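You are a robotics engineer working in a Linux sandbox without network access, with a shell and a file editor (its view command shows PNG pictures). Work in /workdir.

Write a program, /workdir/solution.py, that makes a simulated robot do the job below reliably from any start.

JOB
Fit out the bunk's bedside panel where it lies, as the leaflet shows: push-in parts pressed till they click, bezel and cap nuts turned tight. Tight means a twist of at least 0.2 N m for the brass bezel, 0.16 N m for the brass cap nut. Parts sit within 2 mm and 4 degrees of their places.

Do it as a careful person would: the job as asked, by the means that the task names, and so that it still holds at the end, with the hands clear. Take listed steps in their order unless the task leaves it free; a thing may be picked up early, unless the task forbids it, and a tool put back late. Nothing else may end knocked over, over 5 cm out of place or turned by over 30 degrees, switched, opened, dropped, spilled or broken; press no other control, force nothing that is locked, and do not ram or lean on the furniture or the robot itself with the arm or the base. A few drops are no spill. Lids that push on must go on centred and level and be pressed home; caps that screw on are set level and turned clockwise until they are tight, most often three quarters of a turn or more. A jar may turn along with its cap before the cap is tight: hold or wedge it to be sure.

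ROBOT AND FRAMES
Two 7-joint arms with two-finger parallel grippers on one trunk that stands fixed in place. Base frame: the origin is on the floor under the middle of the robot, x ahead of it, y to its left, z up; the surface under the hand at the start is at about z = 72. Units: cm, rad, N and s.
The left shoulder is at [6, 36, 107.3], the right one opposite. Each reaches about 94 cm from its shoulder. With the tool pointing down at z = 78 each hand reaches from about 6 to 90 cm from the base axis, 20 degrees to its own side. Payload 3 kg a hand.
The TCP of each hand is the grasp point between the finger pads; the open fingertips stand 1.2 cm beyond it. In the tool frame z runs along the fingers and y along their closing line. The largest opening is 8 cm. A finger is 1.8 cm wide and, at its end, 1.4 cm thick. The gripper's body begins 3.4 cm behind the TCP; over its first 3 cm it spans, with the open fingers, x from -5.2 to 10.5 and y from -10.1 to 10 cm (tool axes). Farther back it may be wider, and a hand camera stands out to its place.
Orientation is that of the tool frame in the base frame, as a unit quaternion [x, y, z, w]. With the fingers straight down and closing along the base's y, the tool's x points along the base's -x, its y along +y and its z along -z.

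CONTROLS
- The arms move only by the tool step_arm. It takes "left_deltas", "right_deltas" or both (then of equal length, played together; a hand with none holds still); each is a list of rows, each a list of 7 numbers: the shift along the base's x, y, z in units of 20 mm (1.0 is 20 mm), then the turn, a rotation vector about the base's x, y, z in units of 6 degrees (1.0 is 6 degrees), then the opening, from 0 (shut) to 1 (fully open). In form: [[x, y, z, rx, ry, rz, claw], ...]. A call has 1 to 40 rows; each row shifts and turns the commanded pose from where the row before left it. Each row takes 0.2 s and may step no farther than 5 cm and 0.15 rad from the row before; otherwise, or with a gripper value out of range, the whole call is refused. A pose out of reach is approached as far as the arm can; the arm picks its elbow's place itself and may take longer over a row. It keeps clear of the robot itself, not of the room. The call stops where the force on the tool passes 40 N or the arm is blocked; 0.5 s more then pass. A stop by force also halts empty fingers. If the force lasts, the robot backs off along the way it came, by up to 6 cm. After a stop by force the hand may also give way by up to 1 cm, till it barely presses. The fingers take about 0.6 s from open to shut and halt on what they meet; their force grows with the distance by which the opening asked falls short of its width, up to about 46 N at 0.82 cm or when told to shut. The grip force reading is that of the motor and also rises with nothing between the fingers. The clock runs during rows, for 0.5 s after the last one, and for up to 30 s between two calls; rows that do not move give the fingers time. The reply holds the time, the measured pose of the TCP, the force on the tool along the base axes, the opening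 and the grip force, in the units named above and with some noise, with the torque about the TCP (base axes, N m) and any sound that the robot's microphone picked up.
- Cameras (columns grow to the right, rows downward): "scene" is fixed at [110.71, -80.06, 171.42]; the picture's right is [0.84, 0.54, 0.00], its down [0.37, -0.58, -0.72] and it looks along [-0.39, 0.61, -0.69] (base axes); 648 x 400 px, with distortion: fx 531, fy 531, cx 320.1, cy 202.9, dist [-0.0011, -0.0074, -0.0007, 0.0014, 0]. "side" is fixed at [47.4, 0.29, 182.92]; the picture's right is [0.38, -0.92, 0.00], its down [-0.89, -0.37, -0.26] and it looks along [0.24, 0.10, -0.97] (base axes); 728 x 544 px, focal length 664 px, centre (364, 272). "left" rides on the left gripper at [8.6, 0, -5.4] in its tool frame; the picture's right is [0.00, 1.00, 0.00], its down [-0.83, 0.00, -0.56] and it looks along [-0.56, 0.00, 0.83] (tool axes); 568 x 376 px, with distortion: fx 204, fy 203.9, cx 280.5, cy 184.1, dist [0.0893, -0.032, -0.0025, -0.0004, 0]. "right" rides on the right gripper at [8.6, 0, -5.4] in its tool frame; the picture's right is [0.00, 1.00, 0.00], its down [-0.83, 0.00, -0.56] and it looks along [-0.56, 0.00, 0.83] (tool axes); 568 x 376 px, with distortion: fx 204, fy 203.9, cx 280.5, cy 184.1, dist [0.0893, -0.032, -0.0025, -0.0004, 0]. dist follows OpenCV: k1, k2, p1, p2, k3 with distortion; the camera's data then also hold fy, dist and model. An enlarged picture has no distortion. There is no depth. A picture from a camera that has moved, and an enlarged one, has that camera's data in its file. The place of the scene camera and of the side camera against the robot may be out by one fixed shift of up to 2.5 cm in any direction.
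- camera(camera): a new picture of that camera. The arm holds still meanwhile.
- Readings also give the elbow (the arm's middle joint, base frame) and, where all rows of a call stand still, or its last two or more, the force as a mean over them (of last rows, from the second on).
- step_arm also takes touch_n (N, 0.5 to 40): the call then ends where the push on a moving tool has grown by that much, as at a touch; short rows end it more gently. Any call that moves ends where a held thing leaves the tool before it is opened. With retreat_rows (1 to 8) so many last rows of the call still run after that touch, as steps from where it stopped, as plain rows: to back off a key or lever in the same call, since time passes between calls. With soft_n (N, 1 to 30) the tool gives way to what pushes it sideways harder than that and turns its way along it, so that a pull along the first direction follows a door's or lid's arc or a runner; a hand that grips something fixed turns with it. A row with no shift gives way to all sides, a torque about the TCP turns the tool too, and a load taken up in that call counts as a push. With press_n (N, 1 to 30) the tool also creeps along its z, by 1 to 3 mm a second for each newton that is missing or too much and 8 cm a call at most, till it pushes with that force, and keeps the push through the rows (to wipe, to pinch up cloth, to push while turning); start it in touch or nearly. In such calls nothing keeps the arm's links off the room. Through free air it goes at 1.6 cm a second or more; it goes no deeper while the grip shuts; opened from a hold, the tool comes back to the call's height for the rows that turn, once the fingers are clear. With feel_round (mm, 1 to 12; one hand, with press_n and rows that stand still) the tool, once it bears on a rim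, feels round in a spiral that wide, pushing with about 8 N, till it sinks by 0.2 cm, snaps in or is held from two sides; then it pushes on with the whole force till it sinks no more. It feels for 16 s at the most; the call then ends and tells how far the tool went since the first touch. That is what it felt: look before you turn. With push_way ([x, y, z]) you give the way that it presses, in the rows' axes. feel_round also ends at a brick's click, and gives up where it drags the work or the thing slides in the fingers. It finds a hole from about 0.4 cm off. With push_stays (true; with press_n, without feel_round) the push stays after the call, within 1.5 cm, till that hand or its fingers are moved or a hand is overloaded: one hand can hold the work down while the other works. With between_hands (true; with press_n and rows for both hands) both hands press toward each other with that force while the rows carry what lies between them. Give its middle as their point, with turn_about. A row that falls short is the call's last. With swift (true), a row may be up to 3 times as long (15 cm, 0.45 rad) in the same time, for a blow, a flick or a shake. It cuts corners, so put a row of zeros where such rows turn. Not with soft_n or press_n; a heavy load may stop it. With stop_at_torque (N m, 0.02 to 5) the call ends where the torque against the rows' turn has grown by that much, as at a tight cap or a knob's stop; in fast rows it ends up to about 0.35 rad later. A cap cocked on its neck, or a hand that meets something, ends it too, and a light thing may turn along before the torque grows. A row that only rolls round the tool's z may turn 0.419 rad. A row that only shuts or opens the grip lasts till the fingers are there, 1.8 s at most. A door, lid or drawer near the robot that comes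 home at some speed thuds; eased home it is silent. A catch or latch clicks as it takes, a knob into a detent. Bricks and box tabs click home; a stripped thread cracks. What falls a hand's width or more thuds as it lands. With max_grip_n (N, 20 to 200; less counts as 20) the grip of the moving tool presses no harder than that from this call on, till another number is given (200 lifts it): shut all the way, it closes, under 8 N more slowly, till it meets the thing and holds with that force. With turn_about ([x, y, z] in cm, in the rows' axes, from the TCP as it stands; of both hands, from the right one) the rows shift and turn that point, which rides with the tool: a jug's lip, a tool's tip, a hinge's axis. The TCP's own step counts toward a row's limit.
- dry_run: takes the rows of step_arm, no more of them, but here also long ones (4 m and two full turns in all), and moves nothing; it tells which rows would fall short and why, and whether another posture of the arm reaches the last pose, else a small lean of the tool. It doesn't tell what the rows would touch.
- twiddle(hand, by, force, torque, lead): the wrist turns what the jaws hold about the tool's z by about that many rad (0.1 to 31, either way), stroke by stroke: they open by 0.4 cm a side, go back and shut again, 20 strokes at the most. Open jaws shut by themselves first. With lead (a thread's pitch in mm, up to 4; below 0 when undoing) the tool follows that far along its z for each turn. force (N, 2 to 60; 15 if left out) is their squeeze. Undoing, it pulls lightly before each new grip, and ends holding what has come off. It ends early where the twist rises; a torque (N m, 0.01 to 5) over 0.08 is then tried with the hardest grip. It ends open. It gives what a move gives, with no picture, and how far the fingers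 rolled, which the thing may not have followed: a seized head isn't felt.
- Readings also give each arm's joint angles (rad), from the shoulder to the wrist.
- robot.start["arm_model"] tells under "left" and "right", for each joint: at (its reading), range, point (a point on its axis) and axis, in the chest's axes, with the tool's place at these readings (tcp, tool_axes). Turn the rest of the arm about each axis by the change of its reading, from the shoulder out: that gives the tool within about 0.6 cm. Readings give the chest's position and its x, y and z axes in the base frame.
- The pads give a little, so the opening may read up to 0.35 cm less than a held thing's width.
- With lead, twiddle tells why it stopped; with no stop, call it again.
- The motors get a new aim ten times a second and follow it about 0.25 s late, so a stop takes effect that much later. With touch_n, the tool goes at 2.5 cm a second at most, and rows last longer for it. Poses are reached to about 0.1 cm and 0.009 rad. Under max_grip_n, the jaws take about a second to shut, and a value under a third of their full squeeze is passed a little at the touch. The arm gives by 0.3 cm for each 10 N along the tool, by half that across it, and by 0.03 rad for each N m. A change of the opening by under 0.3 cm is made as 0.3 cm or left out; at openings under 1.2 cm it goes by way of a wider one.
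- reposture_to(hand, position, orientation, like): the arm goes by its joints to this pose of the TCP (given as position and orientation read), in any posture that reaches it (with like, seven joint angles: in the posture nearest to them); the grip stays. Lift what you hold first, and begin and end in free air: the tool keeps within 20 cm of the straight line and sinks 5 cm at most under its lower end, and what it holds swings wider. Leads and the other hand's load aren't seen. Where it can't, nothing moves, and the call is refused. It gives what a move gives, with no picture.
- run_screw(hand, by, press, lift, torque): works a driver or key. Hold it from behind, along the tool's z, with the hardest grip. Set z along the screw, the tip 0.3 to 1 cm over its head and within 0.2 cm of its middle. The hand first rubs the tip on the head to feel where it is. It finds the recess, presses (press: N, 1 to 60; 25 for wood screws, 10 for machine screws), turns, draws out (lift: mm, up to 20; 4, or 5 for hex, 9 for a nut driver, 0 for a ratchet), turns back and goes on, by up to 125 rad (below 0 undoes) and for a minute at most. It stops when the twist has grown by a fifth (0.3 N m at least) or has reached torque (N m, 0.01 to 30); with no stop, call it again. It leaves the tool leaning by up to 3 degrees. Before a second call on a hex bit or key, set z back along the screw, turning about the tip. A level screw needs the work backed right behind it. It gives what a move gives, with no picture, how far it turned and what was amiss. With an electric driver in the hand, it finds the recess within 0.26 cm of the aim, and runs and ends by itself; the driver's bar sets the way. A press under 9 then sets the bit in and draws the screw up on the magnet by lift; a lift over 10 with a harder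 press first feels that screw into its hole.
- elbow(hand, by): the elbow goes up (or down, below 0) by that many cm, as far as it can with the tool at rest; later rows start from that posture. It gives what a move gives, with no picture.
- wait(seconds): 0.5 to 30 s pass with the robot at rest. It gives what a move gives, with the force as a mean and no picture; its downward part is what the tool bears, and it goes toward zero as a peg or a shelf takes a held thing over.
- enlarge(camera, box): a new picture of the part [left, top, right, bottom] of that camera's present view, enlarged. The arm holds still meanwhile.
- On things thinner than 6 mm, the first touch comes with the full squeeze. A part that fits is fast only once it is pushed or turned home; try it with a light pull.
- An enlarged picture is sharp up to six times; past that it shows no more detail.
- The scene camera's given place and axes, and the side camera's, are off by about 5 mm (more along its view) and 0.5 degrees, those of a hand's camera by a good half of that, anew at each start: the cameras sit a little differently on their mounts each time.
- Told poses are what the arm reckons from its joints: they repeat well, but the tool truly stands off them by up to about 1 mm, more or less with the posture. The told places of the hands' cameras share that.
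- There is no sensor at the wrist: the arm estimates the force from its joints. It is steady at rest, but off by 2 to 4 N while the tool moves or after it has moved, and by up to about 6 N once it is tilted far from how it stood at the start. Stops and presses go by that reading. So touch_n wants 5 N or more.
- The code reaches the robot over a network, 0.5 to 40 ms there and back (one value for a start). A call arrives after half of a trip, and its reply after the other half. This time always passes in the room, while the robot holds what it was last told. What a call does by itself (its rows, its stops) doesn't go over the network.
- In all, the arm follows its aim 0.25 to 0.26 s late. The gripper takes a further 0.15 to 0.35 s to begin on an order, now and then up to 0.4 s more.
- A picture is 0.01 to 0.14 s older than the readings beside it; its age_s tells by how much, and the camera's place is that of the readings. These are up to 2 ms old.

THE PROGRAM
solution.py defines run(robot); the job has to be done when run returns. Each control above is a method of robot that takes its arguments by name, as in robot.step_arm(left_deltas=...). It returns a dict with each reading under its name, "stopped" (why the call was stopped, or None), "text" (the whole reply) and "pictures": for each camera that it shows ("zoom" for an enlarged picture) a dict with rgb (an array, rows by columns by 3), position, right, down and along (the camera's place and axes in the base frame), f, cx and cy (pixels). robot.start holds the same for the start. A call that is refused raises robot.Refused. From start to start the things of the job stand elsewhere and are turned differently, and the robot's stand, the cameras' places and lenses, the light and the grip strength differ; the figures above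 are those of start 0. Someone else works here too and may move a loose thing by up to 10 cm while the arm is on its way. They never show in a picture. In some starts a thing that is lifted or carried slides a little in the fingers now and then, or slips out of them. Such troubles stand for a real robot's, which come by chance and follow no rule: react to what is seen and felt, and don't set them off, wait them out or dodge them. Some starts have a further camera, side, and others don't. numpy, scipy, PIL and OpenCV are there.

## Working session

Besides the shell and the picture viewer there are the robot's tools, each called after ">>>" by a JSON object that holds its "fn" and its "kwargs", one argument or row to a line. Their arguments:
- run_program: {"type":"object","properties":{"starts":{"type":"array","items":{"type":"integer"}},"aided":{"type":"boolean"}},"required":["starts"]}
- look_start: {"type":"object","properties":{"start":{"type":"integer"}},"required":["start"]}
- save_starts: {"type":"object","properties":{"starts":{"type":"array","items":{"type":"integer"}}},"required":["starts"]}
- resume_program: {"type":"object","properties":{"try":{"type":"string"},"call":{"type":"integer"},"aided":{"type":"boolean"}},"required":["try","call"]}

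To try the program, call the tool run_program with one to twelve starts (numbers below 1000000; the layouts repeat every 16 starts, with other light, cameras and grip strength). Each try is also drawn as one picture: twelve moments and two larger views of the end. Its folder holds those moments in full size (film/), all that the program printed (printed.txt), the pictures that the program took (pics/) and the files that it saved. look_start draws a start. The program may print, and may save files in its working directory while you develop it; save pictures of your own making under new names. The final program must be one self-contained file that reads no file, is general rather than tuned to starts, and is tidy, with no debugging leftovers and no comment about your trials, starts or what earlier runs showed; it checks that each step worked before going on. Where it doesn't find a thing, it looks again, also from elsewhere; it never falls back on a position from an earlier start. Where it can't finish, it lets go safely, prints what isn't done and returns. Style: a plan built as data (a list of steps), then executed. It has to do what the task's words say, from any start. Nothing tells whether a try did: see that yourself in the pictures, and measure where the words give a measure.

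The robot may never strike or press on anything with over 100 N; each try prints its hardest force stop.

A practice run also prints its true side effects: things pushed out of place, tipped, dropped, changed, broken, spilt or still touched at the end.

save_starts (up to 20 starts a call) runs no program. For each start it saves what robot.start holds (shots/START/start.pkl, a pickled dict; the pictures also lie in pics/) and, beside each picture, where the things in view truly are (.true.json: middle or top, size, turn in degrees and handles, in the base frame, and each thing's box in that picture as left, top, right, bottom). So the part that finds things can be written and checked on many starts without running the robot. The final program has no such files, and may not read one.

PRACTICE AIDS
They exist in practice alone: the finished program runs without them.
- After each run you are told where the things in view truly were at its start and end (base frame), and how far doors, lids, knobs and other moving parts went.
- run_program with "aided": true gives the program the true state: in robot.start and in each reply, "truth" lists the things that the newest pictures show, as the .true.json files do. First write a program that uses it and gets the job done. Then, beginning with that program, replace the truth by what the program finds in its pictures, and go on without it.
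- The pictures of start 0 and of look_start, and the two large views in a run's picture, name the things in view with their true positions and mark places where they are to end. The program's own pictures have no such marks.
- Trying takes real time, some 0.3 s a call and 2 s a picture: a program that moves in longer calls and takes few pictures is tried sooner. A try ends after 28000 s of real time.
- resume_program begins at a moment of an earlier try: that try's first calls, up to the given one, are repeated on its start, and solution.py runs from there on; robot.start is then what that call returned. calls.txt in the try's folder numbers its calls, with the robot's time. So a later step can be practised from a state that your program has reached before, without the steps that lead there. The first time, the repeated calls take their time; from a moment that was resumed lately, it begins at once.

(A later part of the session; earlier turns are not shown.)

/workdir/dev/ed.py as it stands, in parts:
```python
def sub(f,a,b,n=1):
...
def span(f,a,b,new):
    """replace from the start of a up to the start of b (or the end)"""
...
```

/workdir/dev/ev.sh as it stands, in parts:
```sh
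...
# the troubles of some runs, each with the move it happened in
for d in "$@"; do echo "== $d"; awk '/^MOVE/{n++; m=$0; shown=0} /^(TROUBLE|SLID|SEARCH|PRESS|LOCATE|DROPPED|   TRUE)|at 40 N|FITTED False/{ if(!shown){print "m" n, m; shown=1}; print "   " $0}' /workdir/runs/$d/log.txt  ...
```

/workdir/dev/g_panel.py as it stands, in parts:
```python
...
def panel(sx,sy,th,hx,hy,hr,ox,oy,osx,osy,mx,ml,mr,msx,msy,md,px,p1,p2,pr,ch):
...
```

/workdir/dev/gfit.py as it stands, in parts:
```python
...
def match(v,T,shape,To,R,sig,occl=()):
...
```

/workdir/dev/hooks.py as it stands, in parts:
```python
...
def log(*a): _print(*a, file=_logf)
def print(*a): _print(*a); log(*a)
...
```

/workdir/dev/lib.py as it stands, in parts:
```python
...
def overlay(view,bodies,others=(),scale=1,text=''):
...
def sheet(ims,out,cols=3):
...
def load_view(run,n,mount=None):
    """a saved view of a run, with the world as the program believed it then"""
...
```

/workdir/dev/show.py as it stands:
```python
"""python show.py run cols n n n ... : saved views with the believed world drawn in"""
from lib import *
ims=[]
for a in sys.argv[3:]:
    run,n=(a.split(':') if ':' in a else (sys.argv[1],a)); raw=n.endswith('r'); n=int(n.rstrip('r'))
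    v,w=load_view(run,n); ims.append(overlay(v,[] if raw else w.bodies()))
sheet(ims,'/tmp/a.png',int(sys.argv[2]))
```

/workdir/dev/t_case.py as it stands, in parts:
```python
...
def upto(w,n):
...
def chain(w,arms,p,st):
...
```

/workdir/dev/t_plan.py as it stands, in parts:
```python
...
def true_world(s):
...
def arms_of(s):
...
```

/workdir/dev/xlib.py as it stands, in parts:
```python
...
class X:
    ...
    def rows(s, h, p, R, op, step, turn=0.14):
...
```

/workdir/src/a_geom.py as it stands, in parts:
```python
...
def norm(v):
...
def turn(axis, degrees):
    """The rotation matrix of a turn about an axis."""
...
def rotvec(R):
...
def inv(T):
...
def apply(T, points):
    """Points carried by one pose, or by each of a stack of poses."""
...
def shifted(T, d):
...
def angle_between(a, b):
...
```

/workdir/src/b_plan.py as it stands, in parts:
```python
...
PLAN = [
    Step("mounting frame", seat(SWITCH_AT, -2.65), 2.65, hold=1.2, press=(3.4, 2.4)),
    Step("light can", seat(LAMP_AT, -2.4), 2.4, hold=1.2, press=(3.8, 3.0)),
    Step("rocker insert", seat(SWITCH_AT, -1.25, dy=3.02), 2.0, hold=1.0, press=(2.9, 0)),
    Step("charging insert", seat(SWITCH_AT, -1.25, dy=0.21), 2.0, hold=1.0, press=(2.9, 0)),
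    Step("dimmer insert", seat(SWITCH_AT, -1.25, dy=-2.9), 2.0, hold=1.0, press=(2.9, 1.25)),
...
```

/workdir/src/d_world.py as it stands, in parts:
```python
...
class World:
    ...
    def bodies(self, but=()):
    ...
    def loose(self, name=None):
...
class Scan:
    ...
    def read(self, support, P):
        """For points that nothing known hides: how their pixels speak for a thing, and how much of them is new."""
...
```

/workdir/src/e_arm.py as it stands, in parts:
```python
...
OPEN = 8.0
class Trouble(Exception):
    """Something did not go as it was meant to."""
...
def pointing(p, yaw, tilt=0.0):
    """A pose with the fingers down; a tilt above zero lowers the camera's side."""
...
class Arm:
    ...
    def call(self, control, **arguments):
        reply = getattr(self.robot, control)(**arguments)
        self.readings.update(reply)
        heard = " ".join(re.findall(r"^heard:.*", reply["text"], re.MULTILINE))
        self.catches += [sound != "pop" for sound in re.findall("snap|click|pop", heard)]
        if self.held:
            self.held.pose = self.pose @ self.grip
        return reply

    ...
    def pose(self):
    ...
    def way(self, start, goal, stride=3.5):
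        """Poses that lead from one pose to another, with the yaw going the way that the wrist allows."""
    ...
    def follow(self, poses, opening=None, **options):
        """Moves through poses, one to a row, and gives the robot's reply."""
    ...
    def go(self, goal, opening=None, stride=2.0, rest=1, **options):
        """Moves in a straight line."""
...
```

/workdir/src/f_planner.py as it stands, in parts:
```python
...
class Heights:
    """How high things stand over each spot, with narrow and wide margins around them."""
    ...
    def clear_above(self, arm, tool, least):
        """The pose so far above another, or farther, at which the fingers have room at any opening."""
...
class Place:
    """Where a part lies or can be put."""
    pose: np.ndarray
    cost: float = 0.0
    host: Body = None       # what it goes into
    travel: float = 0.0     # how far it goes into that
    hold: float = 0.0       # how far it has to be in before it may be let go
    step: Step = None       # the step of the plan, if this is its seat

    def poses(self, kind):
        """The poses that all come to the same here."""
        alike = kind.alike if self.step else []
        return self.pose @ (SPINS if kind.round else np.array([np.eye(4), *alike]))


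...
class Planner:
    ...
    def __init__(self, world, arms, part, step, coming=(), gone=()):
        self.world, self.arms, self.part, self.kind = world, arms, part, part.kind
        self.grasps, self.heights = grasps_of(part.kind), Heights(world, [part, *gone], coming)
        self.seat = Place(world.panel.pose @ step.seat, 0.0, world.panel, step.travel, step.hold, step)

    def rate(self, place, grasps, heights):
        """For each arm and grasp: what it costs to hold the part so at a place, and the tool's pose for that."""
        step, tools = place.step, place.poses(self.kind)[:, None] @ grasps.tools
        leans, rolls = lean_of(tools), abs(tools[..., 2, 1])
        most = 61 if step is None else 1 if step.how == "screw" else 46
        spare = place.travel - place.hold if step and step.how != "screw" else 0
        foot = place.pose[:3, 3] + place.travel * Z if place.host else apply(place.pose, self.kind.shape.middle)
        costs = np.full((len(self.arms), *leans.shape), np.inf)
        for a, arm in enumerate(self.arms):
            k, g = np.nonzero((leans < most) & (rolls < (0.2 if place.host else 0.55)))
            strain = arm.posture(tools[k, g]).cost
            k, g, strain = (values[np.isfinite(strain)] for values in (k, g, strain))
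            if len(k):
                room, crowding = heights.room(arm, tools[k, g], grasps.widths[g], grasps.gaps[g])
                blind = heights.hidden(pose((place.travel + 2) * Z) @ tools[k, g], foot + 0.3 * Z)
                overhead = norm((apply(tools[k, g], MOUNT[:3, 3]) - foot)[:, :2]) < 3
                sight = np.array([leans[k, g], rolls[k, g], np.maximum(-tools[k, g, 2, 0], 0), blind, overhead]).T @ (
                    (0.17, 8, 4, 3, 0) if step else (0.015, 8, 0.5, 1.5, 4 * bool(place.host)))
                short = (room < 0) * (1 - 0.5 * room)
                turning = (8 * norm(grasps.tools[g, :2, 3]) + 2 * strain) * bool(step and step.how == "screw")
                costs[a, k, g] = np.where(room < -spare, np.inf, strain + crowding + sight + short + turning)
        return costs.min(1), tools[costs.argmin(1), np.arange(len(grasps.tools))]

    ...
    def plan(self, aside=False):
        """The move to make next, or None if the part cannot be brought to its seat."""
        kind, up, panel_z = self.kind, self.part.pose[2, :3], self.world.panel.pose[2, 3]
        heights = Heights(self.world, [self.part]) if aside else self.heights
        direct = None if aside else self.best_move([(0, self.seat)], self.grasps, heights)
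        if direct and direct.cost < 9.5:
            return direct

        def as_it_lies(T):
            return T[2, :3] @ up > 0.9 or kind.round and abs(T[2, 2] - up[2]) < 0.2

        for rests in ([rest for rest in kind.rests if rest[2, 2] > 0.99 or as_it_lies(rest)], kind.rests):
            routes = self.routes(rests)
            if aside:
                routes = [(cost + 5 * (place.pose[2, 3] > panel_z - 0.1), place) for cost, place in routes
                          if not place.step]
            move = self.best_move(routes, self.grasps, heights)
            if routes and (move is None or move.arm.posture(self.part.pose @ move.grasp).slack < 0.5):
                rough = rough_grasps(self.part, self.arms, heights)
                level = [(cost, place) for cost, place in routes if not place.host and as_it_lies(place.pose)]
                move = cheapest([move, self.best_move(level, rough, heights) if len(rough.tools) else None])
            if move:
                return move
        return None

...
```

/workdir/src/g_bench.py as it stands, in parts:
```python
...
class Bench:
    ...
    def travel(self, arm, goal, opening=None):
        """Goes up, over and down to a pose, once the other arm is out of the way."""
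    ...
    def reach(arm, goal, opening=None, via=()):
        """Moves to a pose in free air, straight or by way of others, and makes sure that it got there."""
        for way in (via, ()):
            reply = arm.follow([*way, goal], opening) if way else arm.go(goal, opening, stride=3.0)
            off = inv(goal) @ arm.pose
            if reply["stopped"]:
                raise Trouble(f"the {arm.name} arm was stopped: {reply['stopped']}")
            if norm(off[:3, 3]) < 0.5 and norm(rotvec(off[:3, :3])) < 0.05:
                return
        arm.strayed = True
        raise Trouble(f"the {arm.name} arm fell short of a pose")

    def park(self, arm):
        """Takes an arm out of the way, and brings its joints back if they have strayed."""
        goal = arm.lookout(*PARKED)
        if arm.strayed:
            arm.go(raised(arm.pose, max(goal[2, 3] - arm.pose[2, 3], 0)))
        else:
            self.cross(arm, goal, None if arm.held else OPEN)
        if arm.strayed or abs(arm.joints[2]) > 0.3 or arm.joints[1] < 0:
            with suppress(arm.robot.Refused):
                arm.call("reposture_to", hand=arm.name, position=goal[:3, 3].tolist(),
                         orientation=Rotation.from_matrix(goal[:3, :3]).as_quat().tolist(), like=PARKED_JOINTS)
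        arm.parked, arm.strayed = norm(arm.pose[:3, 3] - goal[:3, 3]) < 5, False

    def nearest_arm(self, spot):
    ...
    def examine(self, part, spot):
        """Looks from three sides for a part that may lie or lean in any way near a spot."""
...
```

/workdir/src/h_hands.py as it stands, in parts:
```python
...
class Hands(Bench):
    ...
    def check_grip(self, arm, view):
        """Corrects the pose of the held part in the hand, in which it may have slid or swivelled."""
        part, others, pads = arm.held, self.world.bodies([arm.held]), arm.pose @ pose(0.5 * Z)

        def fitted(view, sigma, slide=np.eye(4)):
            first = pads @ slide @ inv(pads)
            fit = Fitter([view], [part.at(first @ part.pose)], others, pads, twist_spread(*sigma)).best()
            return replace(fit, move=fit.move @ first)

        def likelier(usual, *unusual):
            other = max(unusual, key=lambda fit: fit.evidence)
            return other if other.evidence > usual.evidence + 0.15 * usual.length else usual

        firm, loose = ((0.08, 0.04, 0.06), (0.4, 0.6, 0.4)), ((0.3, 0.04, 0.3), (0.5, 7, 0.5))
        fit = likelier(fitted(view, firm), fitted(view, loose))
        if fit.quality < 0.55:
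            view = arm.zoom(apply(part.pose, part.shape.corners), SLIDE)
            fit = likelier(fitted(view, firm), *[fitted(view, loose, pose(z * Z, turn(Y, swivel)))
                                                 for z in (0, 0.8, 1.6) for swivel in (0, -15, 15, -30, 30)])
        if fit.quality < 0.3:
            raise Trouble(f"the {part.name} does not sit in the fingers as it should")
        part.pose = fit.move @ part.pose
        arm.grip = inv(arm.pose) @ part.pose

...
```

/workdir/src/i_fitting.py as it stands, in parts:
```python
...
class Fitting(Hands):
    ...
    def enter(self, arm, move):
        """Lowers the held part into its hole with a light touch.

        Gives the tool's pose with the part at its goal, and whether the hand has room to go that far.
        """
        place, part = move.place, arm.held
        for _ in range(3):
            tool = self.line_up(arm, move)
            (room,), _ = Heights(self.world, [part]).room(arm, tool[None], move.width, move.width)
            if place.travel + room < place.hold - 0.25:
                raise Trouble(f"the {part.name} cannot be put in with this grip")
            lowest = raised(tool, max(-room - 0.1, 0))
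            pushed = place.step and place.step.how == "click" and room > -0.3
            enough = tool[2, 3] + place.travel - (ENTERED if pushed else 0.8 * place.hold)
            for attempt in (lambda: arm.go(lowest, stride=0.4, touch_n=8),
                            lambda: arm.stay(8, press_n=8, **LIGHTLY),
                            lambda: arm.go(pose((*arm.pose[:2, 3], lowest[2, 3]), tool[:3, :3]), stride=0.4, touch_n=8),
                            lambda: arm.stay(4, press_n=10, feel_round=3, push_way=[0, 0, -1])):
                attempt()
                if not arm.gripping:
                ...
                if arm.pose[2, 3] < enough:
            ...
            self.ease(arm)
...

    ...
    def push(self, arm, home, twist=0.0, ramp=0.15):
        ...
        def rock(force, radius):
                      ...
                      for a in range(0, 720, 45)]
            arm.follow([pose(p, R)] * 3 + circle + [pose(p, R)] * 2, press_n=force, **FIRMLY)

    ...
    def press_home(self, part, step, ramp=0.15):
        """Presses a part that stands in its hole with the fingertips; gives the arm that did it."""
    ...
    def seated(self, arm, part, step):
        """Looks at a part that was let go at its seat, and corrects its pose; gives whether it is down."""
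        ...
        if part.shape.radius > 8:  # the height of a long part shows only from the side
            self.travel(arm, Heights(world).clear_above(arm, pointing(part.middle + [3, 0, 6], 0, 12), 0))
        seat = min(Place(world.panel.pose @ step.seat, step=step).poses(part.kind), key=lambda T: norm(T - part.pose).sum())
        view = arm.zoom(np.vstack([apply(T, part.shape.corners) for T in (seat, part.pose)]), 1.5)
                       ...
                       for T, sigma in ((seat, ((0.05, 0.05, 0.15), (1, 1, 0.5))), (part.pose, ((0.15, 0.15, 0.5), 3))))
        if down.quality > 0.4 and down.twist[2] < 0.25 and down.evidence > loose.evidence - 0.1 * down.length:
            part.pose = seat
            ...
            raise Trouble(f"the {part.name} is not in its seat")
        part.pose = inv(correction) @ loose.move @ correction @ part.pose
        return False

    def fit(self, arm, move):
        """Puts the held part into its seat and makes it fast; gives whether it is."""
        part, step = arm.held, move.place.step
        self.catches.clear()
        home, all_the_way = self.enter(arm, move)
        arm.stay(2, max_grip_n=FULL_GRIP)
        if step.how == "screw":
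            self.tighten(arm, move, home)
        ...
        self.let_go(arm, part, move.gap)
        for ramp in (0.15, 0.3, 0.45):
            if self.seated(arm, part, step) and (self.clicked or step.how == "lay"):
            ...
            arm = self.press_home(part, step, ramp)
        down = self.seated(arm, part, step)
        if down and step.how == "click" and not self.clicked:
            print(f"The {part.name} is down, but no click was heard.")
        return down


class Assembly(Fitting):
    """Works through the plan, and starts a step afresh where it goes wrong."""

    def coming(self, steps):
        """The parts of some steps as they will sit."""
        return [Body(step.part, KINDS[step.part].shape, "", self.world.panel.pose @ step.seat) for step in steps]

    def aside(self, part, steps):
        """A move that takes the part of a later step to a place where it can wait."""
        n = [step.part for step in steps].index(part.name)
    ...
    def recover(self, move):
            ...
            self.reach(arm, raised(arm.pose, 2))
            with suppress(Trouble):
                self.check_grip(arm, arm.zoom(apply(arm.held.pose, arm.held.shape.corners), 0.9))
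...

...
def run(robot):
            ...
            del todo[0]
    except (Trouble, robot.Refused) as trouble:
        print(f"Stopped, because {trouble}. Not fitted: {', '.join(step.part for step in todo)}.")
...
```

```bash
cd /workdir && f(){ awk -v a=$2 '/^MOVE/{n++} n==a' runs/$1/log.txt | sed 's/ M\[[^]]*\]//; s/  */ /g; s/the commanded pose.*//; s/, .push_way.: \[0, 0, -1\]//; s/, .soft_n.: .//' | cut -c1-150; }; f 033_start54 14 | sed -n '45,200p' | grep -E "seated|press_n': [23]|touch|heard|PRESS| v[0-9]"; f 033_start54 16 | grep -E "MOVE|seated|heard|PRESS| v[0-9]|FITTED"; f 033_start35 21 | sed -n '43,200p' | grep -E "seated|press_n': 1|touch"; f 033_start33 19 | grep -E "entered|seated|press_n': 1|touch|fit ..ledge"; cd dev; python show.py 033_start54 3 108 109 110 111 112 113
```

```text
 seated True [ 5.5 -9. 0. ] tilt0.0 []
PRESS switch cover
 #408 769s r step4 {'touch_n': 8} -> [ 77.54 -22.58 78.49] y90.0 t0.2 r0.0 w2.88 F[0.2 0.6 0. ] stopped in row 3 (right hand): TOUCH; 
 #409 772s r step9 {'press_n': 20} -> [ 77.66 -22.54 78.45] y90.0 t-0.1 r0.2 w2.94 F[-5.1 -0.9 20.3] 
 #410 776s r step21 {'press_n': 25} -> [ 77.72 -22.53 78.41] y90.2 t0.1 r2.2 w2.91 F[ 0.9 -2. 25.5] 
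 #411 781s r step21 {'press_n': 30} -> [ 77.67 -22.53 78.44] y90.2 t0.3 r0.6 w2.88 F[ 0.8 -1.2 29.7] 
 #413 785s r step6 {'press_n': 3} -> [ 77.32 -22.58 78.47] y90.2 t0.1 r1.2 w2.88 F[-0.2 -2.1 4.9] 
 #417 v110 r zoom2.2 
 seated False [ 5.73 -8.97 0.38] tilt3.1 []
PRESS switch cover
 #420 793s r step5 {'touch_n': 8} -> [ 77.55 -22.48 78.49] y89.2 t-0.2 r0.1 w2.88 F[-0.3 -2.1 -1. ] stopped in row 4 (right hand): TOUCH; 
 #421 795s r step9 {'press_n': 20} -> [ 77.67 -22.45 78.46] y89.4 t-0.2 r0.5 w2.94 F[-3.9 -2.6 19. ] 
 #422 800s r step21 {'press_n': 25} -> [ 77.65 -22.45 78.46] y89.4 t0.1 r-0.2 w2.91 F[-0.9 -0.2 24.9] 
 #423 804s r step21 {'press_n': 30} -> [ 77.76 -22.45 78.41] y89.5 t-0.3 r2.2 w2.94 F[ 0.2 -1.1 29.2] 
 #425 807s r step6 {'press_n': 3} -> [ 77.89 -22.47 78.45] y89.6 t-0.3 r2.3 w2.88 F[-1.4 -1.5 2.5] 
 #429 v111 r zoom2.1 
 seated False [ 5.88 -8.97 0.41] tilt7.6 []
PRESS switch cover
 #432 816s r step5 {'touch_n': 8} -> [ 77.56 -22.56 78.5 ] y89.7 t-0.1 r0.1 w2.94 F[ 1. -1.2 -0.4] stopped in row 4 (right hand): TOUCH; 
 #433 818s r step9 {'press_n': 20} -> [ 77.67 -22.53 78.48] y89.7 t0.0 r-0.2 w2.98 F[-4.8 -2.3 19.9] 
 #434 823s r step21 {'press_n': 25} -> [ 77.69 -22.53 78.48] y89.7 t-0.1 r0.1 w2.98 F[-0.6 -1.5 24. ] 
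 #435 828s r step21 {'press_n': 30} -> [ 77.67 -22.52 78.47] y89.7 t0.1 r0.4 w2.94 F[-0.7 -1.9 29.8] 
 #437 830s r step6 {'press_n': 3} -> [ 77.81 -22.56 78.48] y89.7 t-0.0 r0.3 w2.94 F[-1.3 -2.1 3. ] 
 #441 v112 r zoom2.1 
 seated False [ 6.03 -9.02 0.53] tilt13.7 []
 #443 v113 r zoom1.0 
 #444 v114 r zoom4.8 
MOVE switch cover r g[0.83 0. 2.28] w5.22 | [ 78.53 -23.25 77.48] y88.6 t0.0 r-0.0 -> put [ 69.82 -13.46 77.45] y30.8 t0.0 r0.2 cost 12.8 ROUGH
 #470 v124 r zoom2.6 
 #473 v125 r zoom2.2 
 seated False [-8.82 5.04 2.14] tilt9.9 []
 #541 1066s l step9 {'touch_n': 8} -> [63.32 -3.34 83.88] y-84.2 t0.1 r-0.3 w0.00 F[-0.4 3. 2.4] stopped in row 4 (left hand): TOUCH; 
 #542 1069s l step10 {'press_n': 12} -> [63.39 -3.35 83.88] y-84.6 t0.3 r0.1 w0.00 F[-1.6 6.3 11.4] 
 seated False [-8.72 5.04 2.03] tilt13.1 []
 #553 1086s l step9 {'touch_n': 8} -> [63.29 -3.45 83.91] y-87.6 t-0.0 r0.0 w0.00 F[0.4 1.9 0.7] stopped in row 3 (left hand): TOUCH; 
 #554 1088s l step10 {'press_n': 12} -> [63.32 -3.45 83.9 ] y-87.7 t0.2 r0.1 w0.00 F[-3.7 5.4 11.6] 
 seated False [-8.66 5.04 1.95] tilt13.9 []
 #565 1106s l step9 {'touch_n': 8} -> [63.29 -3.45 83.9 ] y-88.1 t0.1 r-0.4 w0.00 F[-1. 1.4 1.1] stopped in row 3 (left hand): TOUCH; 
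 #566 1109s l step10 {'press_n': 12} -> [63.32 -3.46 83.89] y-88.1 t0.3 r-0.2 w0.00 F[-2.8 4.3 11.3] 
 seated False [-8.54 5.03 1.89] tilt15.5 []
 fit ['ledge board'] views[123] shift[-0.17 0.22 -0.01] turn[-0.05 -0.02 1.12] q0.92 len718 
 fit ['ledge board'] views[124] shift[-0.01 -0.01 -0. ] turn[-0. -0.03 0.01] q0.91 len709 
 #508 1032s l step5 {'touch_n': 10} -> [83.4 46.09 75.81] y90.2 t-0.2 r0.0 w1.98 F[-0.4 -0.2 0.8] 
 fit ['ledge board'] views[125] shift[-0.02 0.02 0.01] turn[0.05 0.09 0.05] q0.71 len657 
 fit ['ledge board'] views[125] shift[-0.05 0.02 0.08] turn[0.12 0.86 0. ] q0.79 len657 
 fit ['ledge board'] views[126] shift[ 0. -0.02 0.01] turn[-0.1 0.07 -0.1 ] q0.66 len671 
 fit ['ledge board'] views[126] shift[-0.03 -0.02 0.07] turn[-0.08 0.84 -0.16] q0.76 len673 
 #518 1049s l step15 {'touch_n': 8} -> [63.16 23.93 78.6 ] y-90.2 t0.2 r-0.1 w1.00 F[ 1.1 -0.8 -0.8] 
 entered [-8.86 4.96 0.01] tilt0.1 room True home [63.15 23.96 78.59] y-90.1 t0.2 r-0.1
 fit ['ledge board'] views[127] shift[-0.01 -0. -0.07] turn[ 0.07 0.21 -0.04] q0.94 len974 
 fit ['ledge board'] views[127] shift[-0.02 0.05 -0. ] turn[-0.14 1.36 -0.03] q0.95 len1140 
 seated False [-8.88 5. -0.06] tilt1.4 []
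 #529 1068s l step4 {'touch_n': 8} -> [63.24 21.44 81.33] y-90.1 t-0.2 r0.1 w0.00 F[0.2 0.3 3.4] 
 #530 1071s l step10 {'press_n': 12} -> [63.29 21.44 81.33] y-90.1 t-0.1 r0.1 w0.00 F[-3.2 1.1 12.5] 
 fit ['ledge board'] views[128] shift[-0.01 -0. -0.08] turn[-0.05 0.26 -0.01] q0.94 len964 
 fit ['ledge board'] views[128] shift[ 0.01 -0. -0. ] turn[-0.04 -0.14 0.11] q0.95 len1123 
 seated False [-8.86 5. -0.07] tilt1.3 []
 #538 1086s l step5 {'touch_n': 8} -> [63.25 21.46 81.33] y-89.8 t0.2 r0.1 w0.00 F[-1.1 0. 3.7] 
 #539 1089s l step10 {'press_n': 12} -> [63.32 21.44 81.33] y-89.8 t0.2 r0.2 w0.00 F[-2. 1.3 11.4] 
 fit ['ledge board'] views[129] shift[-0.01 -0. -0.08] turn[-0.07 0.2 -0.01] q0.96 len965 
 fit ['ledge board'] views[129] shift[-0.05 -0.01 -0.01] turn[0.03 0.65 0.04] q0.96 len1015 
 seated True [-8.75 5. 0. ] tilt0.0 []
```

View /tmp/a.png

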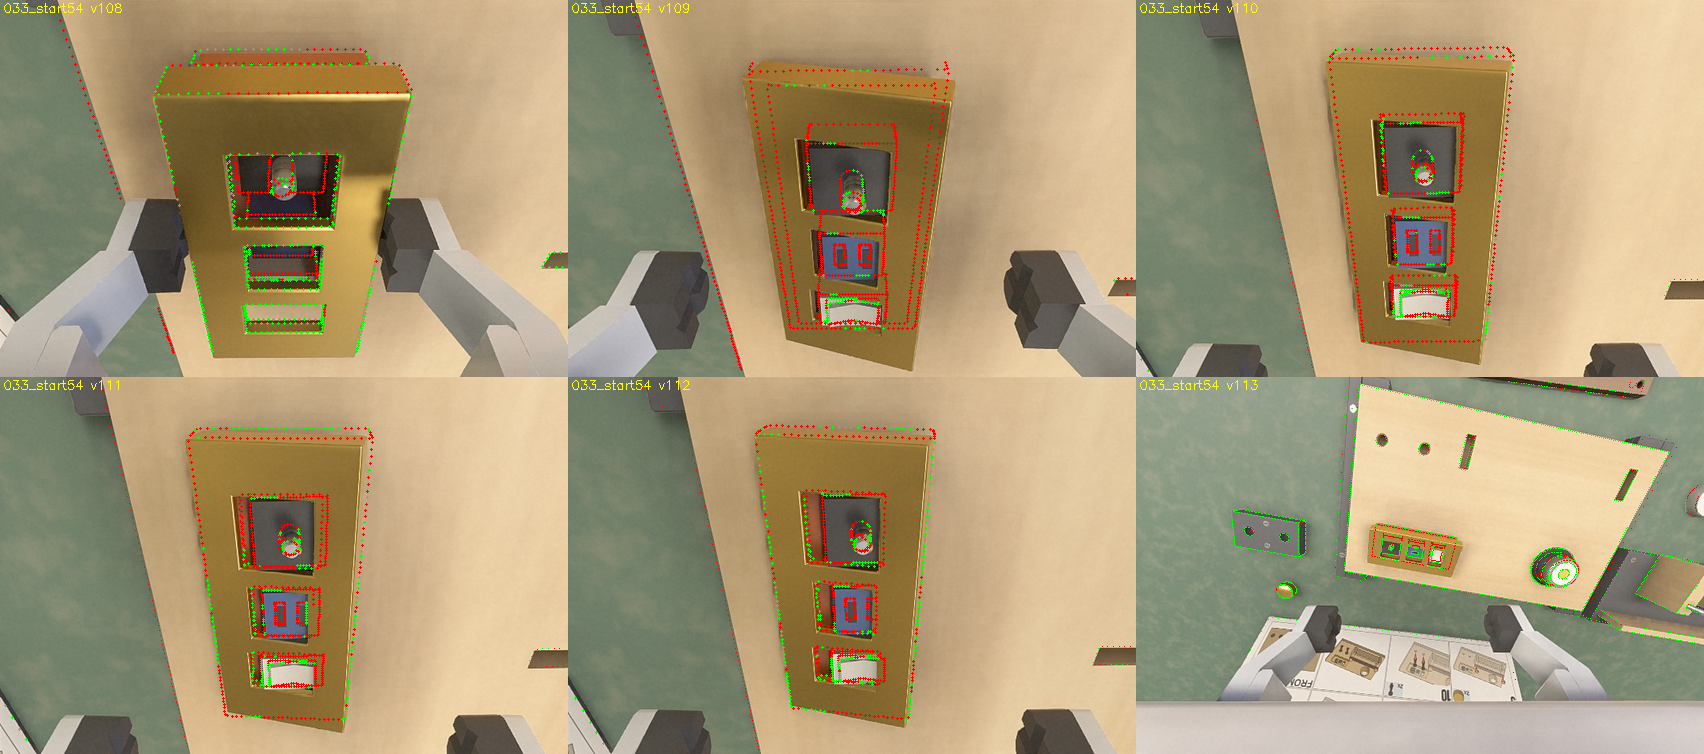

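```bash
cd /workdir/dev && cat > entries.py <<'E'
import re,glob,sys,collections,numpy as np
tot=collections.Counter(); rows=[]
for f in sorted(sum([glob.glob(f'../runs/{r}_*/log.txt') for r in sys.argv[1:]],[])):
    for mv in open(f).read().split('\nMOVE ')[1:]:
        m=re.search(r"entered \[(.*?)\].*home \[(.*?)\]",mv)
        if not m: continue
        name=re.match(r"(.*?) [lr] g",mv)[1]; home=np.array(m[2].split(),float)
        pre=mv[:m.start()]; pre=pre[pre.rfind("      fit ["):]
        L=[(l,np.array(re.search(r"-> \[(.*?)\]",l)[1].split(),float)-home,float(re.search(r"F\[(.*?)\]",l)[1].split()[2])) for l in pre.split('\n') if '-> [' in l]
        tot[name,len(L)>2]+=1
        if len(L)>2: rows.append((name,f.split('/')[2][1:].replace('_start','/'),' | '.join(f"{d[0]:.2f} {d[1]:.2f} {d[2]:.2f}" + (f" F{F:.0f}" if i else '') for i,(l,d,F) in enumerate(L)),'PRESS' if 'PRESS '+name in mv else ''))
for r in sorted(rows): print(r[0][-9:],*r[1:])
print({n:(tot[n,True],tot[n,False]) for n in {k[0] for k in tot}})
E
python entries.py 030 031 033 | cut -c1-175
```

```text
s cap nut 30/26 0.03 0.04 1.22 | 0.04 0.05 0.94 F-0 | -0.01 0.01 0.58 F7 
s cap nut 30/45 -0.06 0.04 1.36 | 0.08 0.06 0.92 F-1 | 0.00 0.00 0.62 F8 
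ng insert 30/26 0.02 0.01 2.26 | 0.05 -0.01 1.97 F1 | 0.00 -0.06 1.14 F1 
ng insert 30/33 0.06 0.04 2.32 | 0.04 0.04 2.03 F2 | 0.04 0.04 2.03 F8 | 0.05 0.04 2.02 F1 | -0.03 -0.02 0.24 F3 
ng insert 30/42 -0.04 0.01 2.31 | 0.02 -0.02 1.91 F1 | 0.01 -0.02 0.18 F5 
ng insert 31/31 -0.07 -0.02 2.34 | 0.01 0.00 1.91 F1 | 0.03 0.06 0.15 F9 
ng insert 33/25 0.02 0.04 2.36 | 0.05 -0.03 1.96 F-0 | 0.06 -0.01 0.28 F9 
ng insert 33/33 0.05 -0.04 2.33 | 0.08 -0.02 2.01 F1 | 0.12 0.02 1.97 F7 | 0.12 0.02 1.96 F1 | -0.09 -0.01 0.21 F3 
ng insert 33/35 -0.02 0.02 2.37 | 0.03 -0.01 2.08 F1 | 0.02 -0.01 2.08 F7 | 0.02 -0.02 2.07 F1 | -0.01 -0.04 0.29 F2 
ng insert 33/52 0.08 -0.02 2.34 | 0.00 0.00 1.98 F-1 | 0.00 -0.01 1.98 F8 | 0.01 0.00 1.89 F1 | -0.08 -0.17 0.23 F0 
ng insert 33/54 0.03 0.06 2.33 | 0.04 0.01 1.96 F-1 | 0.03 0.01 1.96 F9 | 0.02 0.01 1.88 F-2 | 0.15 0.15 0.02 F1 PRESS
er insert 30/26 0.00 0.04 2.34 | 0.03 -0.01 1.96 F-2 | 0.03 0.02 0.21 F9 
er insert 30/29 0.01 -0.02 2.31 | 0.02 -0.05 1.96 F2 | 0.04 -0.02 0.30 F0 
er insert 30/33 0.07 0.04 2.37 | 0.07 0.06 2.01 F1 | 0.09 0.07 2.01 F7 | 0.08 0.06 2.01 F2 | 0.02 0.10 0.24 F2 
er insert 30/42 0.06 -0.04 2.37 | 0.07 0.01 1.93 F-0 | 0.09 0.04 0.14 F9 
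er insert 31/17 0.02 -0.01 2.36 | 0.06 0.06 1.94 F-0 | 0.05 -0.01 0.21 F6 
er insert 31/3 0.03 0.01 2.33 | 0.05 -0.01 1.96 F-0 | -0.04 -0.01 0.65 F-0 
er insert 33/35 0.04 -0.05 2.27 | 0.02 -0.05 2.02 F0 | -0.02 -0.02 0.29 F2 
er insert 33/47 0.08 0.00 2.32 | 0.05 0.03 2.00 F0 | 0.04 0.00 1.98 F8 | 0.05 0.02 1.88 F-0 | 0.10 0.21 0.16 F1 
er insert 33/54 0.03 0.04 2.19 | 0.02 0.01 1.90 F-1 | 0.03 0.03 0.17 F7 
mmer knob 31/3 -0.03 0.03 1.29 | 0.01 -0.05 0.84 F-1 | 0.01 0.00 0.15 F8 
mp module 31/9 0.00 -0.08 2.15 | -0.02 -0.04 1.69 F0 | -0.07 0.10 0.78 F3 
dge board 33/35 -0.02 0.00 5.27 | -0.03 0.06 5.07 F3 | -0.13 0.02 4.49 F3 | -0.11 0.09 0.13 F2 
dge board 33/35 0.01 0.00 5.33 | -0.02 0.12 4.08 F-1 | 0.02 0.06 2.71 F2 | 0.00 0.03 2.12 F2 PRESS
e bracket 30/21 0.03 -0.04 1.72 | 0.01 -0.02 1.08 F-1 | 0.04 -0.02 0.03 F6 
e bracket 30/29 0.05 0.03 1.67 | 0.03 -0.07 1.10 F0 | 0.02 -0.01 0.04 F6 
e bracket 30/33 0.01 0.00 1.68 | 0.00 0.05 1.19 F2 | -0.01 0.07 1.19 F6 | -0.02 0.06 1.17 F2 | -0.08 -0.06 -0.02 F1 
e bracket 31/9 0.05 0.00 1.70 | 0.03 0.00 1.12 F-1 | 0.09 0.02 0.10 F6 
e bracket 33/54 -0.04 0.01 1.69 | 0.04 -0.06 1.17 F-0 | 0.00 -0.03 0.08 F6 
e bracket 33/56 -0.02 0.03 1.75 | 0.08 -0.04 1.10 F-1 | 0.07 -0.09 0.07 F7 
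e bracket 33/59 -0.08 0.00 1.67 | 0.06 -0.04 1.08 F-0 | 0.04 -0.07 0.02 F8 
ing frame 30/26 -0.01 0.05 2.98 | -0.07 0.05 2.40 F-0 | -0.13 -0.01 0.83 F-2 PRESS
ing frame 30/42 0.06 -0.01 2.92 | 0.04 -0.03 2.48 F0 | -0.05 -0.14 1.54 F-0 PRESS
opal lens 31/9 0.05 0.02 1.11 | -0.04 -0.05 0.62 F0 | 0.02 -0.08 0.08 F8 
peg 30/21 0.00 0.06 1.70 | 0.01 0.06 1.19 F0 | -0.04 -0.02 0.05 F7 
peg 30/45 0.00 0.00 1.69 | 0.07 0.06 1.09 F1 | 0.03 0.04 0.16 F2 
peg 33/54 -0.03 0.01 1.74 | 0.01 -0.02 0.91 F0 | 0.05 0.01 -0.07 F8 
peg 33/59 -0.03 -0.12 1.79 | -0.01 -0.02 1.10 F2 | 0.02 -0.04 0.07 F4 
e bracket 30/21 0.04 -0.02 1.65 | -0.04 -0.03 1.10 F-2 | 0.06 -0.04 0.07 F8 
e bracket 30/33 0.05 -0.01 1.74 | 0.07 -0.01 1.30 F0 | 0.07 -0.02 1.29 F9 | 0.02 -0.07 1.26 F0 | -0.19 -0.10 0.09 F2 
e bracket 30/42 0.12 -0.08 1.76 | 0.08 0.01 1.18 F0 | 0.06 -0.01 1.16 F8 | 0.00 0.07 0.09 F2 
e bracket 30/45 0.05 -0.08 1.76 | -0.02 0.01 1.21 F1 | -0.05 0.06 0.68 F1 
e bracket 33/25 0.08 0.04 1.74 | -0.05 -0.04 1.13 F2 | -0.05 -0.03 1.13 F7 | -0.02 -0.03 1.15 F2 | 0.04 -0.14 0.07 F1 
e bracket 33/33 0.01 0.08 1.70 | 0.00 -0.07 1.17 F0 | 0.07 -0.03 0.11 F6 
er insert 30/19 -0.04 0.06 2.34 | -0.01 -0.02 2.01 F-1 | -0.11 -0.02 1.03 F0 
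er insert 30/26 0.05 -0.02 2.34 | -0.02 -0.01 1.99 F1 | -0.03 -0.01 1.99 F8 | -0.02 -0.01 1.90 F-0 | -0.25 -0.22 0.20 F0 
er insert 30/29 0.06 -0.05 2.38 | 0.09 -0.03 2.09 F0 | 0.13 -0.02 2.08 F8 | 0.13 -0.02 2.08 F-0 | 0.02 -0.03 0.25 F2 
er insert 30/33 -0.01 0.02 2.31 | -0.02 0.04 2.05 F1 | -0.07 0.05 1.18 F0 
er insert 31/17 0.02 0.12 2.32 | 0.02 0.11 2.09 F0 | 0.00 0.11 2.07 F8 | 0.00 0.09 2.05 F-1 | -0.06 0.10 0.25 F-1 
er insert 31/3 0.07 0.03 2.39 | 0.10 0.03 2.19 F0 | 0.11 0.04 2.18 F7 | 0.10 0.04 2.17 F0 | -0.19 -0.06 0.20 F2 
er insert 31/31 0.01 -0.03 2.27 | -0.03 0.01 1.95 F0 | -0.11 -0.03 0.23 F-3 
er insert 33/25 0.01 0.03 2.41 | -0.04 -0.01 2.01 F0 | -0.12 -0.01 0.99 F-0 
er insert 33/33 -0.04 -0.04 2.25 | -0.05 -0.04 2.02 F1 | -0.04 -0.04 2.02 F9 | -0.06 -0.01 1.95 F-0 | 0.14 0.01 0.25 F1 
er insert 33/35 0.09 -0.01 2.34 | -0.04 -0.03 2.04 F1 | -0.12 -0.03 1.53 F0 
er insert 33/54 0.00 -0.02 2.33 | -0.02 -0.05 1.90 F-0 | 0.00 0.00 0.16 F8 
er insert 33/56 -0.03 0.06 2.33 | 0.06 0.01 1.96 F-2 | 0.00 0.00 0.54 F7 
er insert 33/59 0.02 -0.07 2.31 | 0.01 -0.09 2.06 F2 | 0.00 -0.07 2.06 F8 | -0.01 -0.06 2.04 F1 | -0.07 -0.04 0.24 F3 
tch cover 30/19 -0.05 0.04 1.17 | -0.03 -0.02 0.81 F-1 | 0.03 0.04 0.05 F7 
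tch cover 30/25 0.03 -0.08 1.24 | 0.08 -0.03 0.89 F0 | 0.06 0.01 0.11 F8 
tch cover 30/29 0.03 0.07 1.15 | 0.08 0.04 0.66 F-0 | 0.09 0.04 0.65 F7 | 0.09 0.04 0.59 F-1 | 0.18 0.19 -0.07 F-0 
tch cover 30/42 0.07 0.10 1.26 | 0.04 -0.05 0.82 F0 | 0.08 0.00 0.82 F7 | 0.06 0.01 0.80 F1 | 0.12 0.23 0.01 F2 
tch cover 33/54 -0.02 -0.08 1.18 | 0.09 -0.01 0.78 F-2 | 0.09 -0.01 0.78 F7 | 0.09 0.00 0.28 F-1 PRESS
tch cover 33/56 0.01 -0.05 1.21 | 0.09 -0.03 0.85 F1 | 0.10 -0.03 0.84 F7 | 0.09 -0.04 0.83 F0 | 0.20 0.05 0.02 F1 
{'mounting frame': (2, 18), 'lamp module': (1, 19), 'light can': (0, 20), 'dimmer insert': (9, 11), 'dimmer knob': (1, 19), 'right ledge bracket': (6, 10), 'left ledge bracket
```

```bash
cd /workdir/dev && cat > t_x.py <<'E'
from lib import *
ims=[]
for run,n in (('033_start35',132),('033_start33',125)):
    v,w=load_view(run,n); ims.append(overlay(v,[v.held],w.bodies([v.held]),1.5))
sheet(ims,'/tmp/a.png',2)
E
python t_x.py; grep -h -B3 "entered \[-8\.[6-9]" ../runs/03[013]*/log.txt | grep -c . ; for f in ../runs/03[03]*/log.txt; do awk '/^MOVE/{m=($0 ~ /ledge board/)} m&&/fit ..ledge board/{print}' $f | sed -n '3,4p' | sed 's/.*shift//; s/  */ /g' | tr '\n' ' '; echo; done
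```

```text
84
[-0.03 0.03 0.03] turn[ 0.12 -0.16 0.12] q0.72 len692  [-0.04 0.03 0.14] turn[0.21 0.96 0.07] q0.81 len693  
[0. 0.02 0.04] turn[ 0.12 -0.06 0.08] q0.70 len733  [-0.09 0.02 0.07] turn[ 0.05 -0.04 0.11] q0.76 len729  
[-0. 0.02 0.02] turn[ 0.04 -0.22 0.12] q0.81 len618  [-0. 0.01 0.09] turn[ 0.04 -1.69 -0.06] q0.87 len611  
[-0.05 0.02 0.03] turn[ 0.05 -0.03 0.12] q0.74 len736  [-0.08 0.01 0.09] turn[ 0.2 -0.15 0.08] q0.78 len735  
[-0. 0.03 0.02] turn[ 0.1 -0.11 0.05] q0.73 len693  [-0.01 0.03 0.12] turn[0.14 1.14 0.04] q0.79 len693  
[-0.05 -0.02 -0. ] turn[ 0. 0.17 -0. ] q0.74 len650  [-0.06 -0.02 0.03] turn[ 0.02 0.34 -0.01] q0.74 len588  
[-0.02 0.02 0.03] turn[ 0.06 0.12 -0.05] q0.80 len671  [-0.07 0.02 0.14] turn[-0. 1.34 0.02] q0.87 len674  
[ 0. -0.04 -0.01] turn[-0.19 0.07 -0.05] q0.77 len713  [-0.02 -0.02 0.12] turn[-0.21 1.44 -0.26] q0.80 len714  
[-0. 0.02 0.01] turn[ 0.03 -0. 0.03] q0.81 len611  [0. 0.01 0.04] turn[ 0.04 -0.64 -0.07] q0.87 len605  
[-0.02 0.02 0.01] turn[0.05 0.09 0.05] q0.71 len657  [-0.05 0.02 0.08] turn[0.12 0.86 0. ] q0.79 len657  
[0.02 0.02 0.01] turn[-0.05 0.17 -0.3 ] q0.49 len680  [ 0.05 -0.01 -0.25] turn[-0.17 1.2 -0.29] q0.66 len692  
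[-0.03 0.06 0. ] turn[ 0.24 -0.01 -0.03] q0.70 len808  [-0.07 0.06 0. ] turn[0.3 0.68 0.09] q0.83 len814  
[-0.05 0.02 0.01] turn[ 0.05 -0.04 0.15] q0.77 len781  [-0.08 0.02 0.02] turn[0.14 0.14 0.14] q0.78 len783  
[0. 0.03 0.02] turn[0.04 0.08 0.03] q0.83 len703  [-0.07 0.01 0.13] turn[-0.05 1.05 0.17] q0.89 len694  
[-0.03 0.06 -0. ] turn[0.23 0.12 0.09] q0.77 len704  [-0.08 0.05 0.02] turn[0.38 0.56 0.06] q0.83 len702  
[-0.02 -0. 0.03] turn[-0.04 0.03 -0.01] q0.81 len760  [-0.09 0. 0.1 ] turn[-0.05 0.88 -0.05] q0.90 len759  
```

View /tmp/a.png

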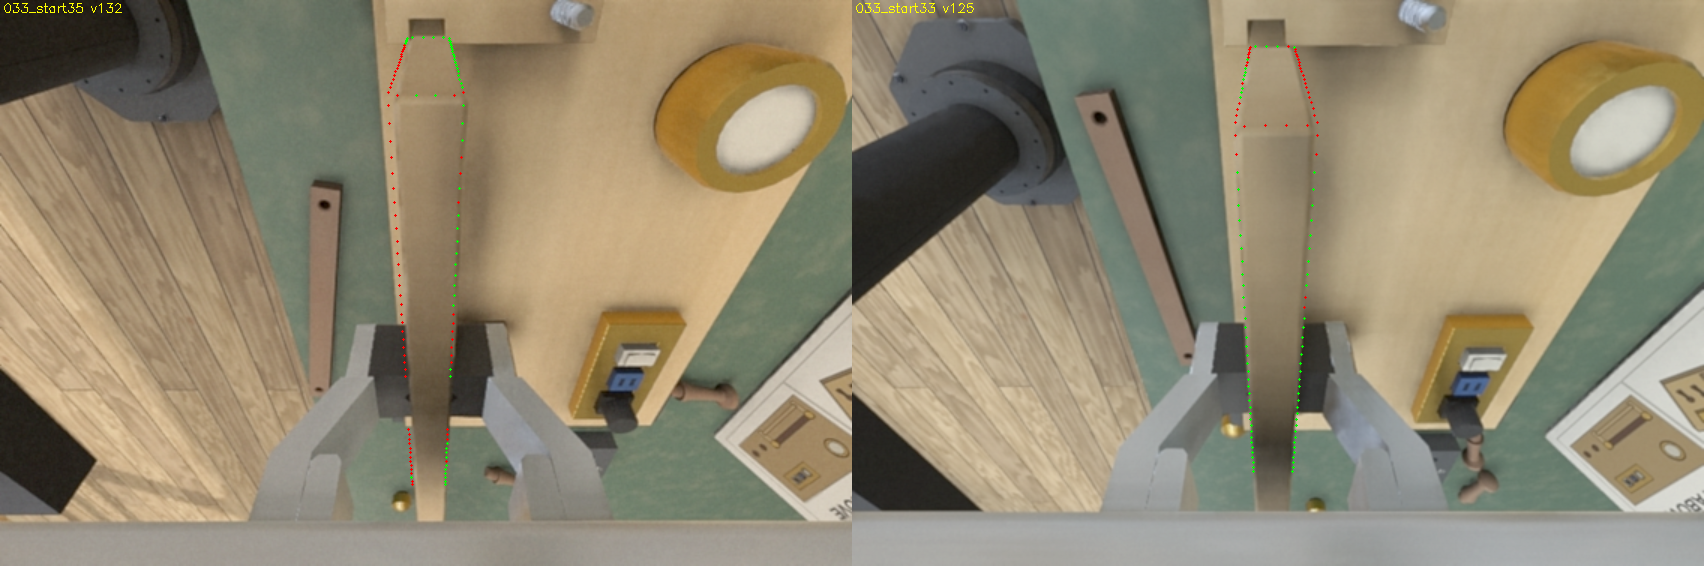

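```bash
cd /workdir/dev && python - <<'E'
from ed import *
sub('e_arm.py',"""        reply = getattr(self.robot, control)(**arguments)
        self.readings.update(reply)
""","""        try:
            reply = getattr(self.robot, control)(**arguments)
        except self.robot.Refused as refusal:
            raise Trouble(f"the robot refused: {refusal}") from refusal
        self.readings.update(reply)
""")
sub('e_arm.py',"""            if reply["stopped"]:
                break
        return reply
""","""            if self.held and "left the tool" in str(reply["stopped"]):
                lost, self.held = self.held, None
                raise Trouble(f"the {lost.name} slipped out of the fingers")
            if reply["stopped"]:
                break
        return reply
""")
sub('g_bench.py',"with suppress(arm.robot.Refused):","with suppress(Trouble):")
sub('i_fitting.py',"except (Trouble, robot.Refused) as trouble:","except Trouble as trouble:")
sub('i_fitting.py',"arm.follow([pose(p, R)] * 3 + circle","arm.follow(arm.way(arm.pose, pose(p, R)) + [pose(p, R)] * 2 + circle")
sub('i_fitting.py',"""                            lambda: arm.go(pose((*arm.pose[:2, 3], lowest[2, 3]), tool[:3, :3]), stride=0.4, touch_n=8),
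""","")
span('h_hands.py',"        def likelier(usual, *unusual):","        firm, loose =",'''        def likelier(usual, *unusual):
            """The usual fit, unless another one is clearly better and clearly different."""
            other = max(unusual, key=lambda fit: fit.evidence)
            change = inv(pads) @ other.move @ pads
            differs = norm(change[:3, 3]) > 0.04 * part.shape.radius or norm(rotvec(change[:3, :3])) > 0.045
            return other if differs and other.evidence > usual.evidence + 0.15 * usual.length else usual

''')
sub('i_fitting.py',"""            self.travel(arm, Heights(world).clear_above(arm, pointing(part.middle + [3, 0, 6], 0, 12), 0))
""","""            arm = self.nearest_arm(part.middle)
            self.travel(arm, Heights(world).clear_above(arm, pointing(part.middle + [3, 0, 6], 0, 12), 0), OPEN)
""")
span('i_fitting.py',"        if down.quality > 0.4 and down.twist[2] < 0.25","    def fit(self, arm, move):",'''        part.pose = inv(correction) @ loose.move @ correction @ part.pose
        agree = norm(apply(part.pose, part.shape.corners) - apply(seat, part.shape.corners)).max() < 0.3
        if down.quality > 0.4 and down.twist[2] < 0.25 and (agree or down.evidence > loose.evidence - 0.1 * down.length):
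            part.pose = seat
            return True
        if loose.quality < 0.35:
            raise Trouble(f"the {part.name} is not in its seat")
        return False

''')
span('i_fitting.py',"        for ramp in (0.15, 0.3, 0.45):","class Assembly",'''        down = self.seated(arm, part, step)
        for ramp in (0.15, 0.3, 0.45):
            if down and (self.clicked or step.how == "lay"):
                return True
            down = self.seated(self.press_home(part, step, ramp), part, step)
            if angle_between(part.pose[:3, 2], Z) > 6:
                break
        if not down:
            self.examine(part, part.middle)
        elif step.how == "click" and not self.clicked:
            print(f"The {part.name} is down, but no click was heard.")
        return down


''')
sub('f_planner.py',"""    hold: float = 0.0       # how far it has to be in before it may be let go
    step: Step = None       # the step of the plan, if this is its seat
""","""    hold: float = 0.0       # how far it has to be in before it may be let go
    step: Step = None       # the step of the plan, if this is its seat
    spare: float = 0.0      # how far above this place the hand may run out of room
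""")
sub('f_planner.py',"""        self.seat = Place(world.panel.pose @ step.seat, 0.0, world.panel, step.travel, step.hold, step)
""","""        spare = 0 if step.how == "screw" else step.travel - step.hold
        self.seat = Place(world.panel.pose @ step.seat, 0.0, world.panel, step.travel, step.hold, step, spare)
""")
sub('f_planner.py',"""        spare = place.travel - place.hold if step and step.how != "screw" else 0
""","")
sub('f_planner.py',"np.where(room < -spare, np.inf,","np.where(room < -place.spare, np.inf,")
sub('f_planner.py',"""                level = [(cost, place) for cost, place in routes if not place.host and as_it_lies(place.pose)]
""","""                level = [(cost, replace(place, spare=1.2)) for cost, place in routes
                         if not place.host and as_it_lies(place.pose)]
""")
E
grep -n "Refused" ../src/*.py r_chaos.py; sed -n '/def fit(self/,/^class Assembly/p' ../src/i_fitting.py; sed -n '/def likelier/,/fit = likelier/p' ../src/h_hands.py
cat > t_x.py <<'E'
from t_case import *
w=upto(true_world(6),6); p=w.parts[6]; arms=arms_of(6)
S=w.panel.pose@PLAN[6].seat
p.pose=shifted(S,[0.7,0,0.62])@pose(R=turn(X,-14)); print(p.middle,p.pose[2,:3]); chain(w,arms,p,PLAN[6])
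E
python t_x.py
```

```text
../src/e_arm.py:70:        except self.robot.Refused as refusal:
r_chaos.py:21:    except (Trouble, robot.Refused) as t: print('Stopped at', n, PLAN[n].part, t)
    def fit(self, arm, move):
        """Puts the held part into its seat and makes it fast; gives whether it is."""
        part, step = arm.held, move.place.step
        self.catches.clear()
        home, all_the_way = self.enter(arm, move)
        arm.stay(2, max_grip_n=FULL_GRIP)
        if step.how == "screw":
            self.tighten(arm, move, home)
            return True
        if all_the_way and step.how == "click":
            self.push(arm, home, 8.0 * part.kind.round)
        elif all_the_way:
            self.lay(arm, move.goal)
        self.let_go(arm, part, move.gap)
        down = self.seated(arm, part, step)
        for ramp in (0.15, 0.3, 0.45):
            if down and (self.clicked or step.how == "lay"):
                return True
            down = self.seated(self.press_home(part, step, ramp), part, step)
            if angle_between(part.pose[:3, 2], Z) > 6:
                break
        if not down:
            self.examine(part, part.middle)
        elif step.how == "click" and not self.clicked:
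            print(f"The {part.name} is down, but no click was heard.")
        return down


class Assembly(Fitting):
        def likelier(usual, *unusual):
            """The usual fit, unless another one is clearly better and clearly different."""
            other = max(unusual, key=lambda fit: fit.evidence)
            change = inv(pads) @ other.move @ pads
            differs = norm(change[:3, 3]) > 0.04 * part.shape.radius or norm(rotvec(change[:3, :3])) > 0.045
            return other if differs and other.evidence > usual.evidence + 0.15 * usual.length else usual

        firm, loose = ((0.08, 0.04, 0.06), (0.4, 0.6, 0.4)), ((0.3, 0.04, 0.3), (0.5, 7, 0.5))
        fit = likelier(fitted(view, firm), fitted(view, loose))
[ 78.342 -22.5    76.338] [ 0.    -0.242  0.97 ]
  switch cover r g[-0.   -0.29  1.65] w5.32 | [ 78.3 -22.5  77.4] yaw89 tilt0 slack6.52 -> put [ 70.4 -12.8  76.8] yaw29 tilt0 slack11.80 cost 16.7 ROUGH roll0 1.3s
  switch cover r g[0.   0.   1.55] w5.20 | [ 70.5 -13.   76.7] yaw30 tilt-0 slack11.44 -> SEAT [ 77.5 -22.5  76.7] yaw90 tilt-0 slack7.21 cost 5.6 roll0 0.0s
```

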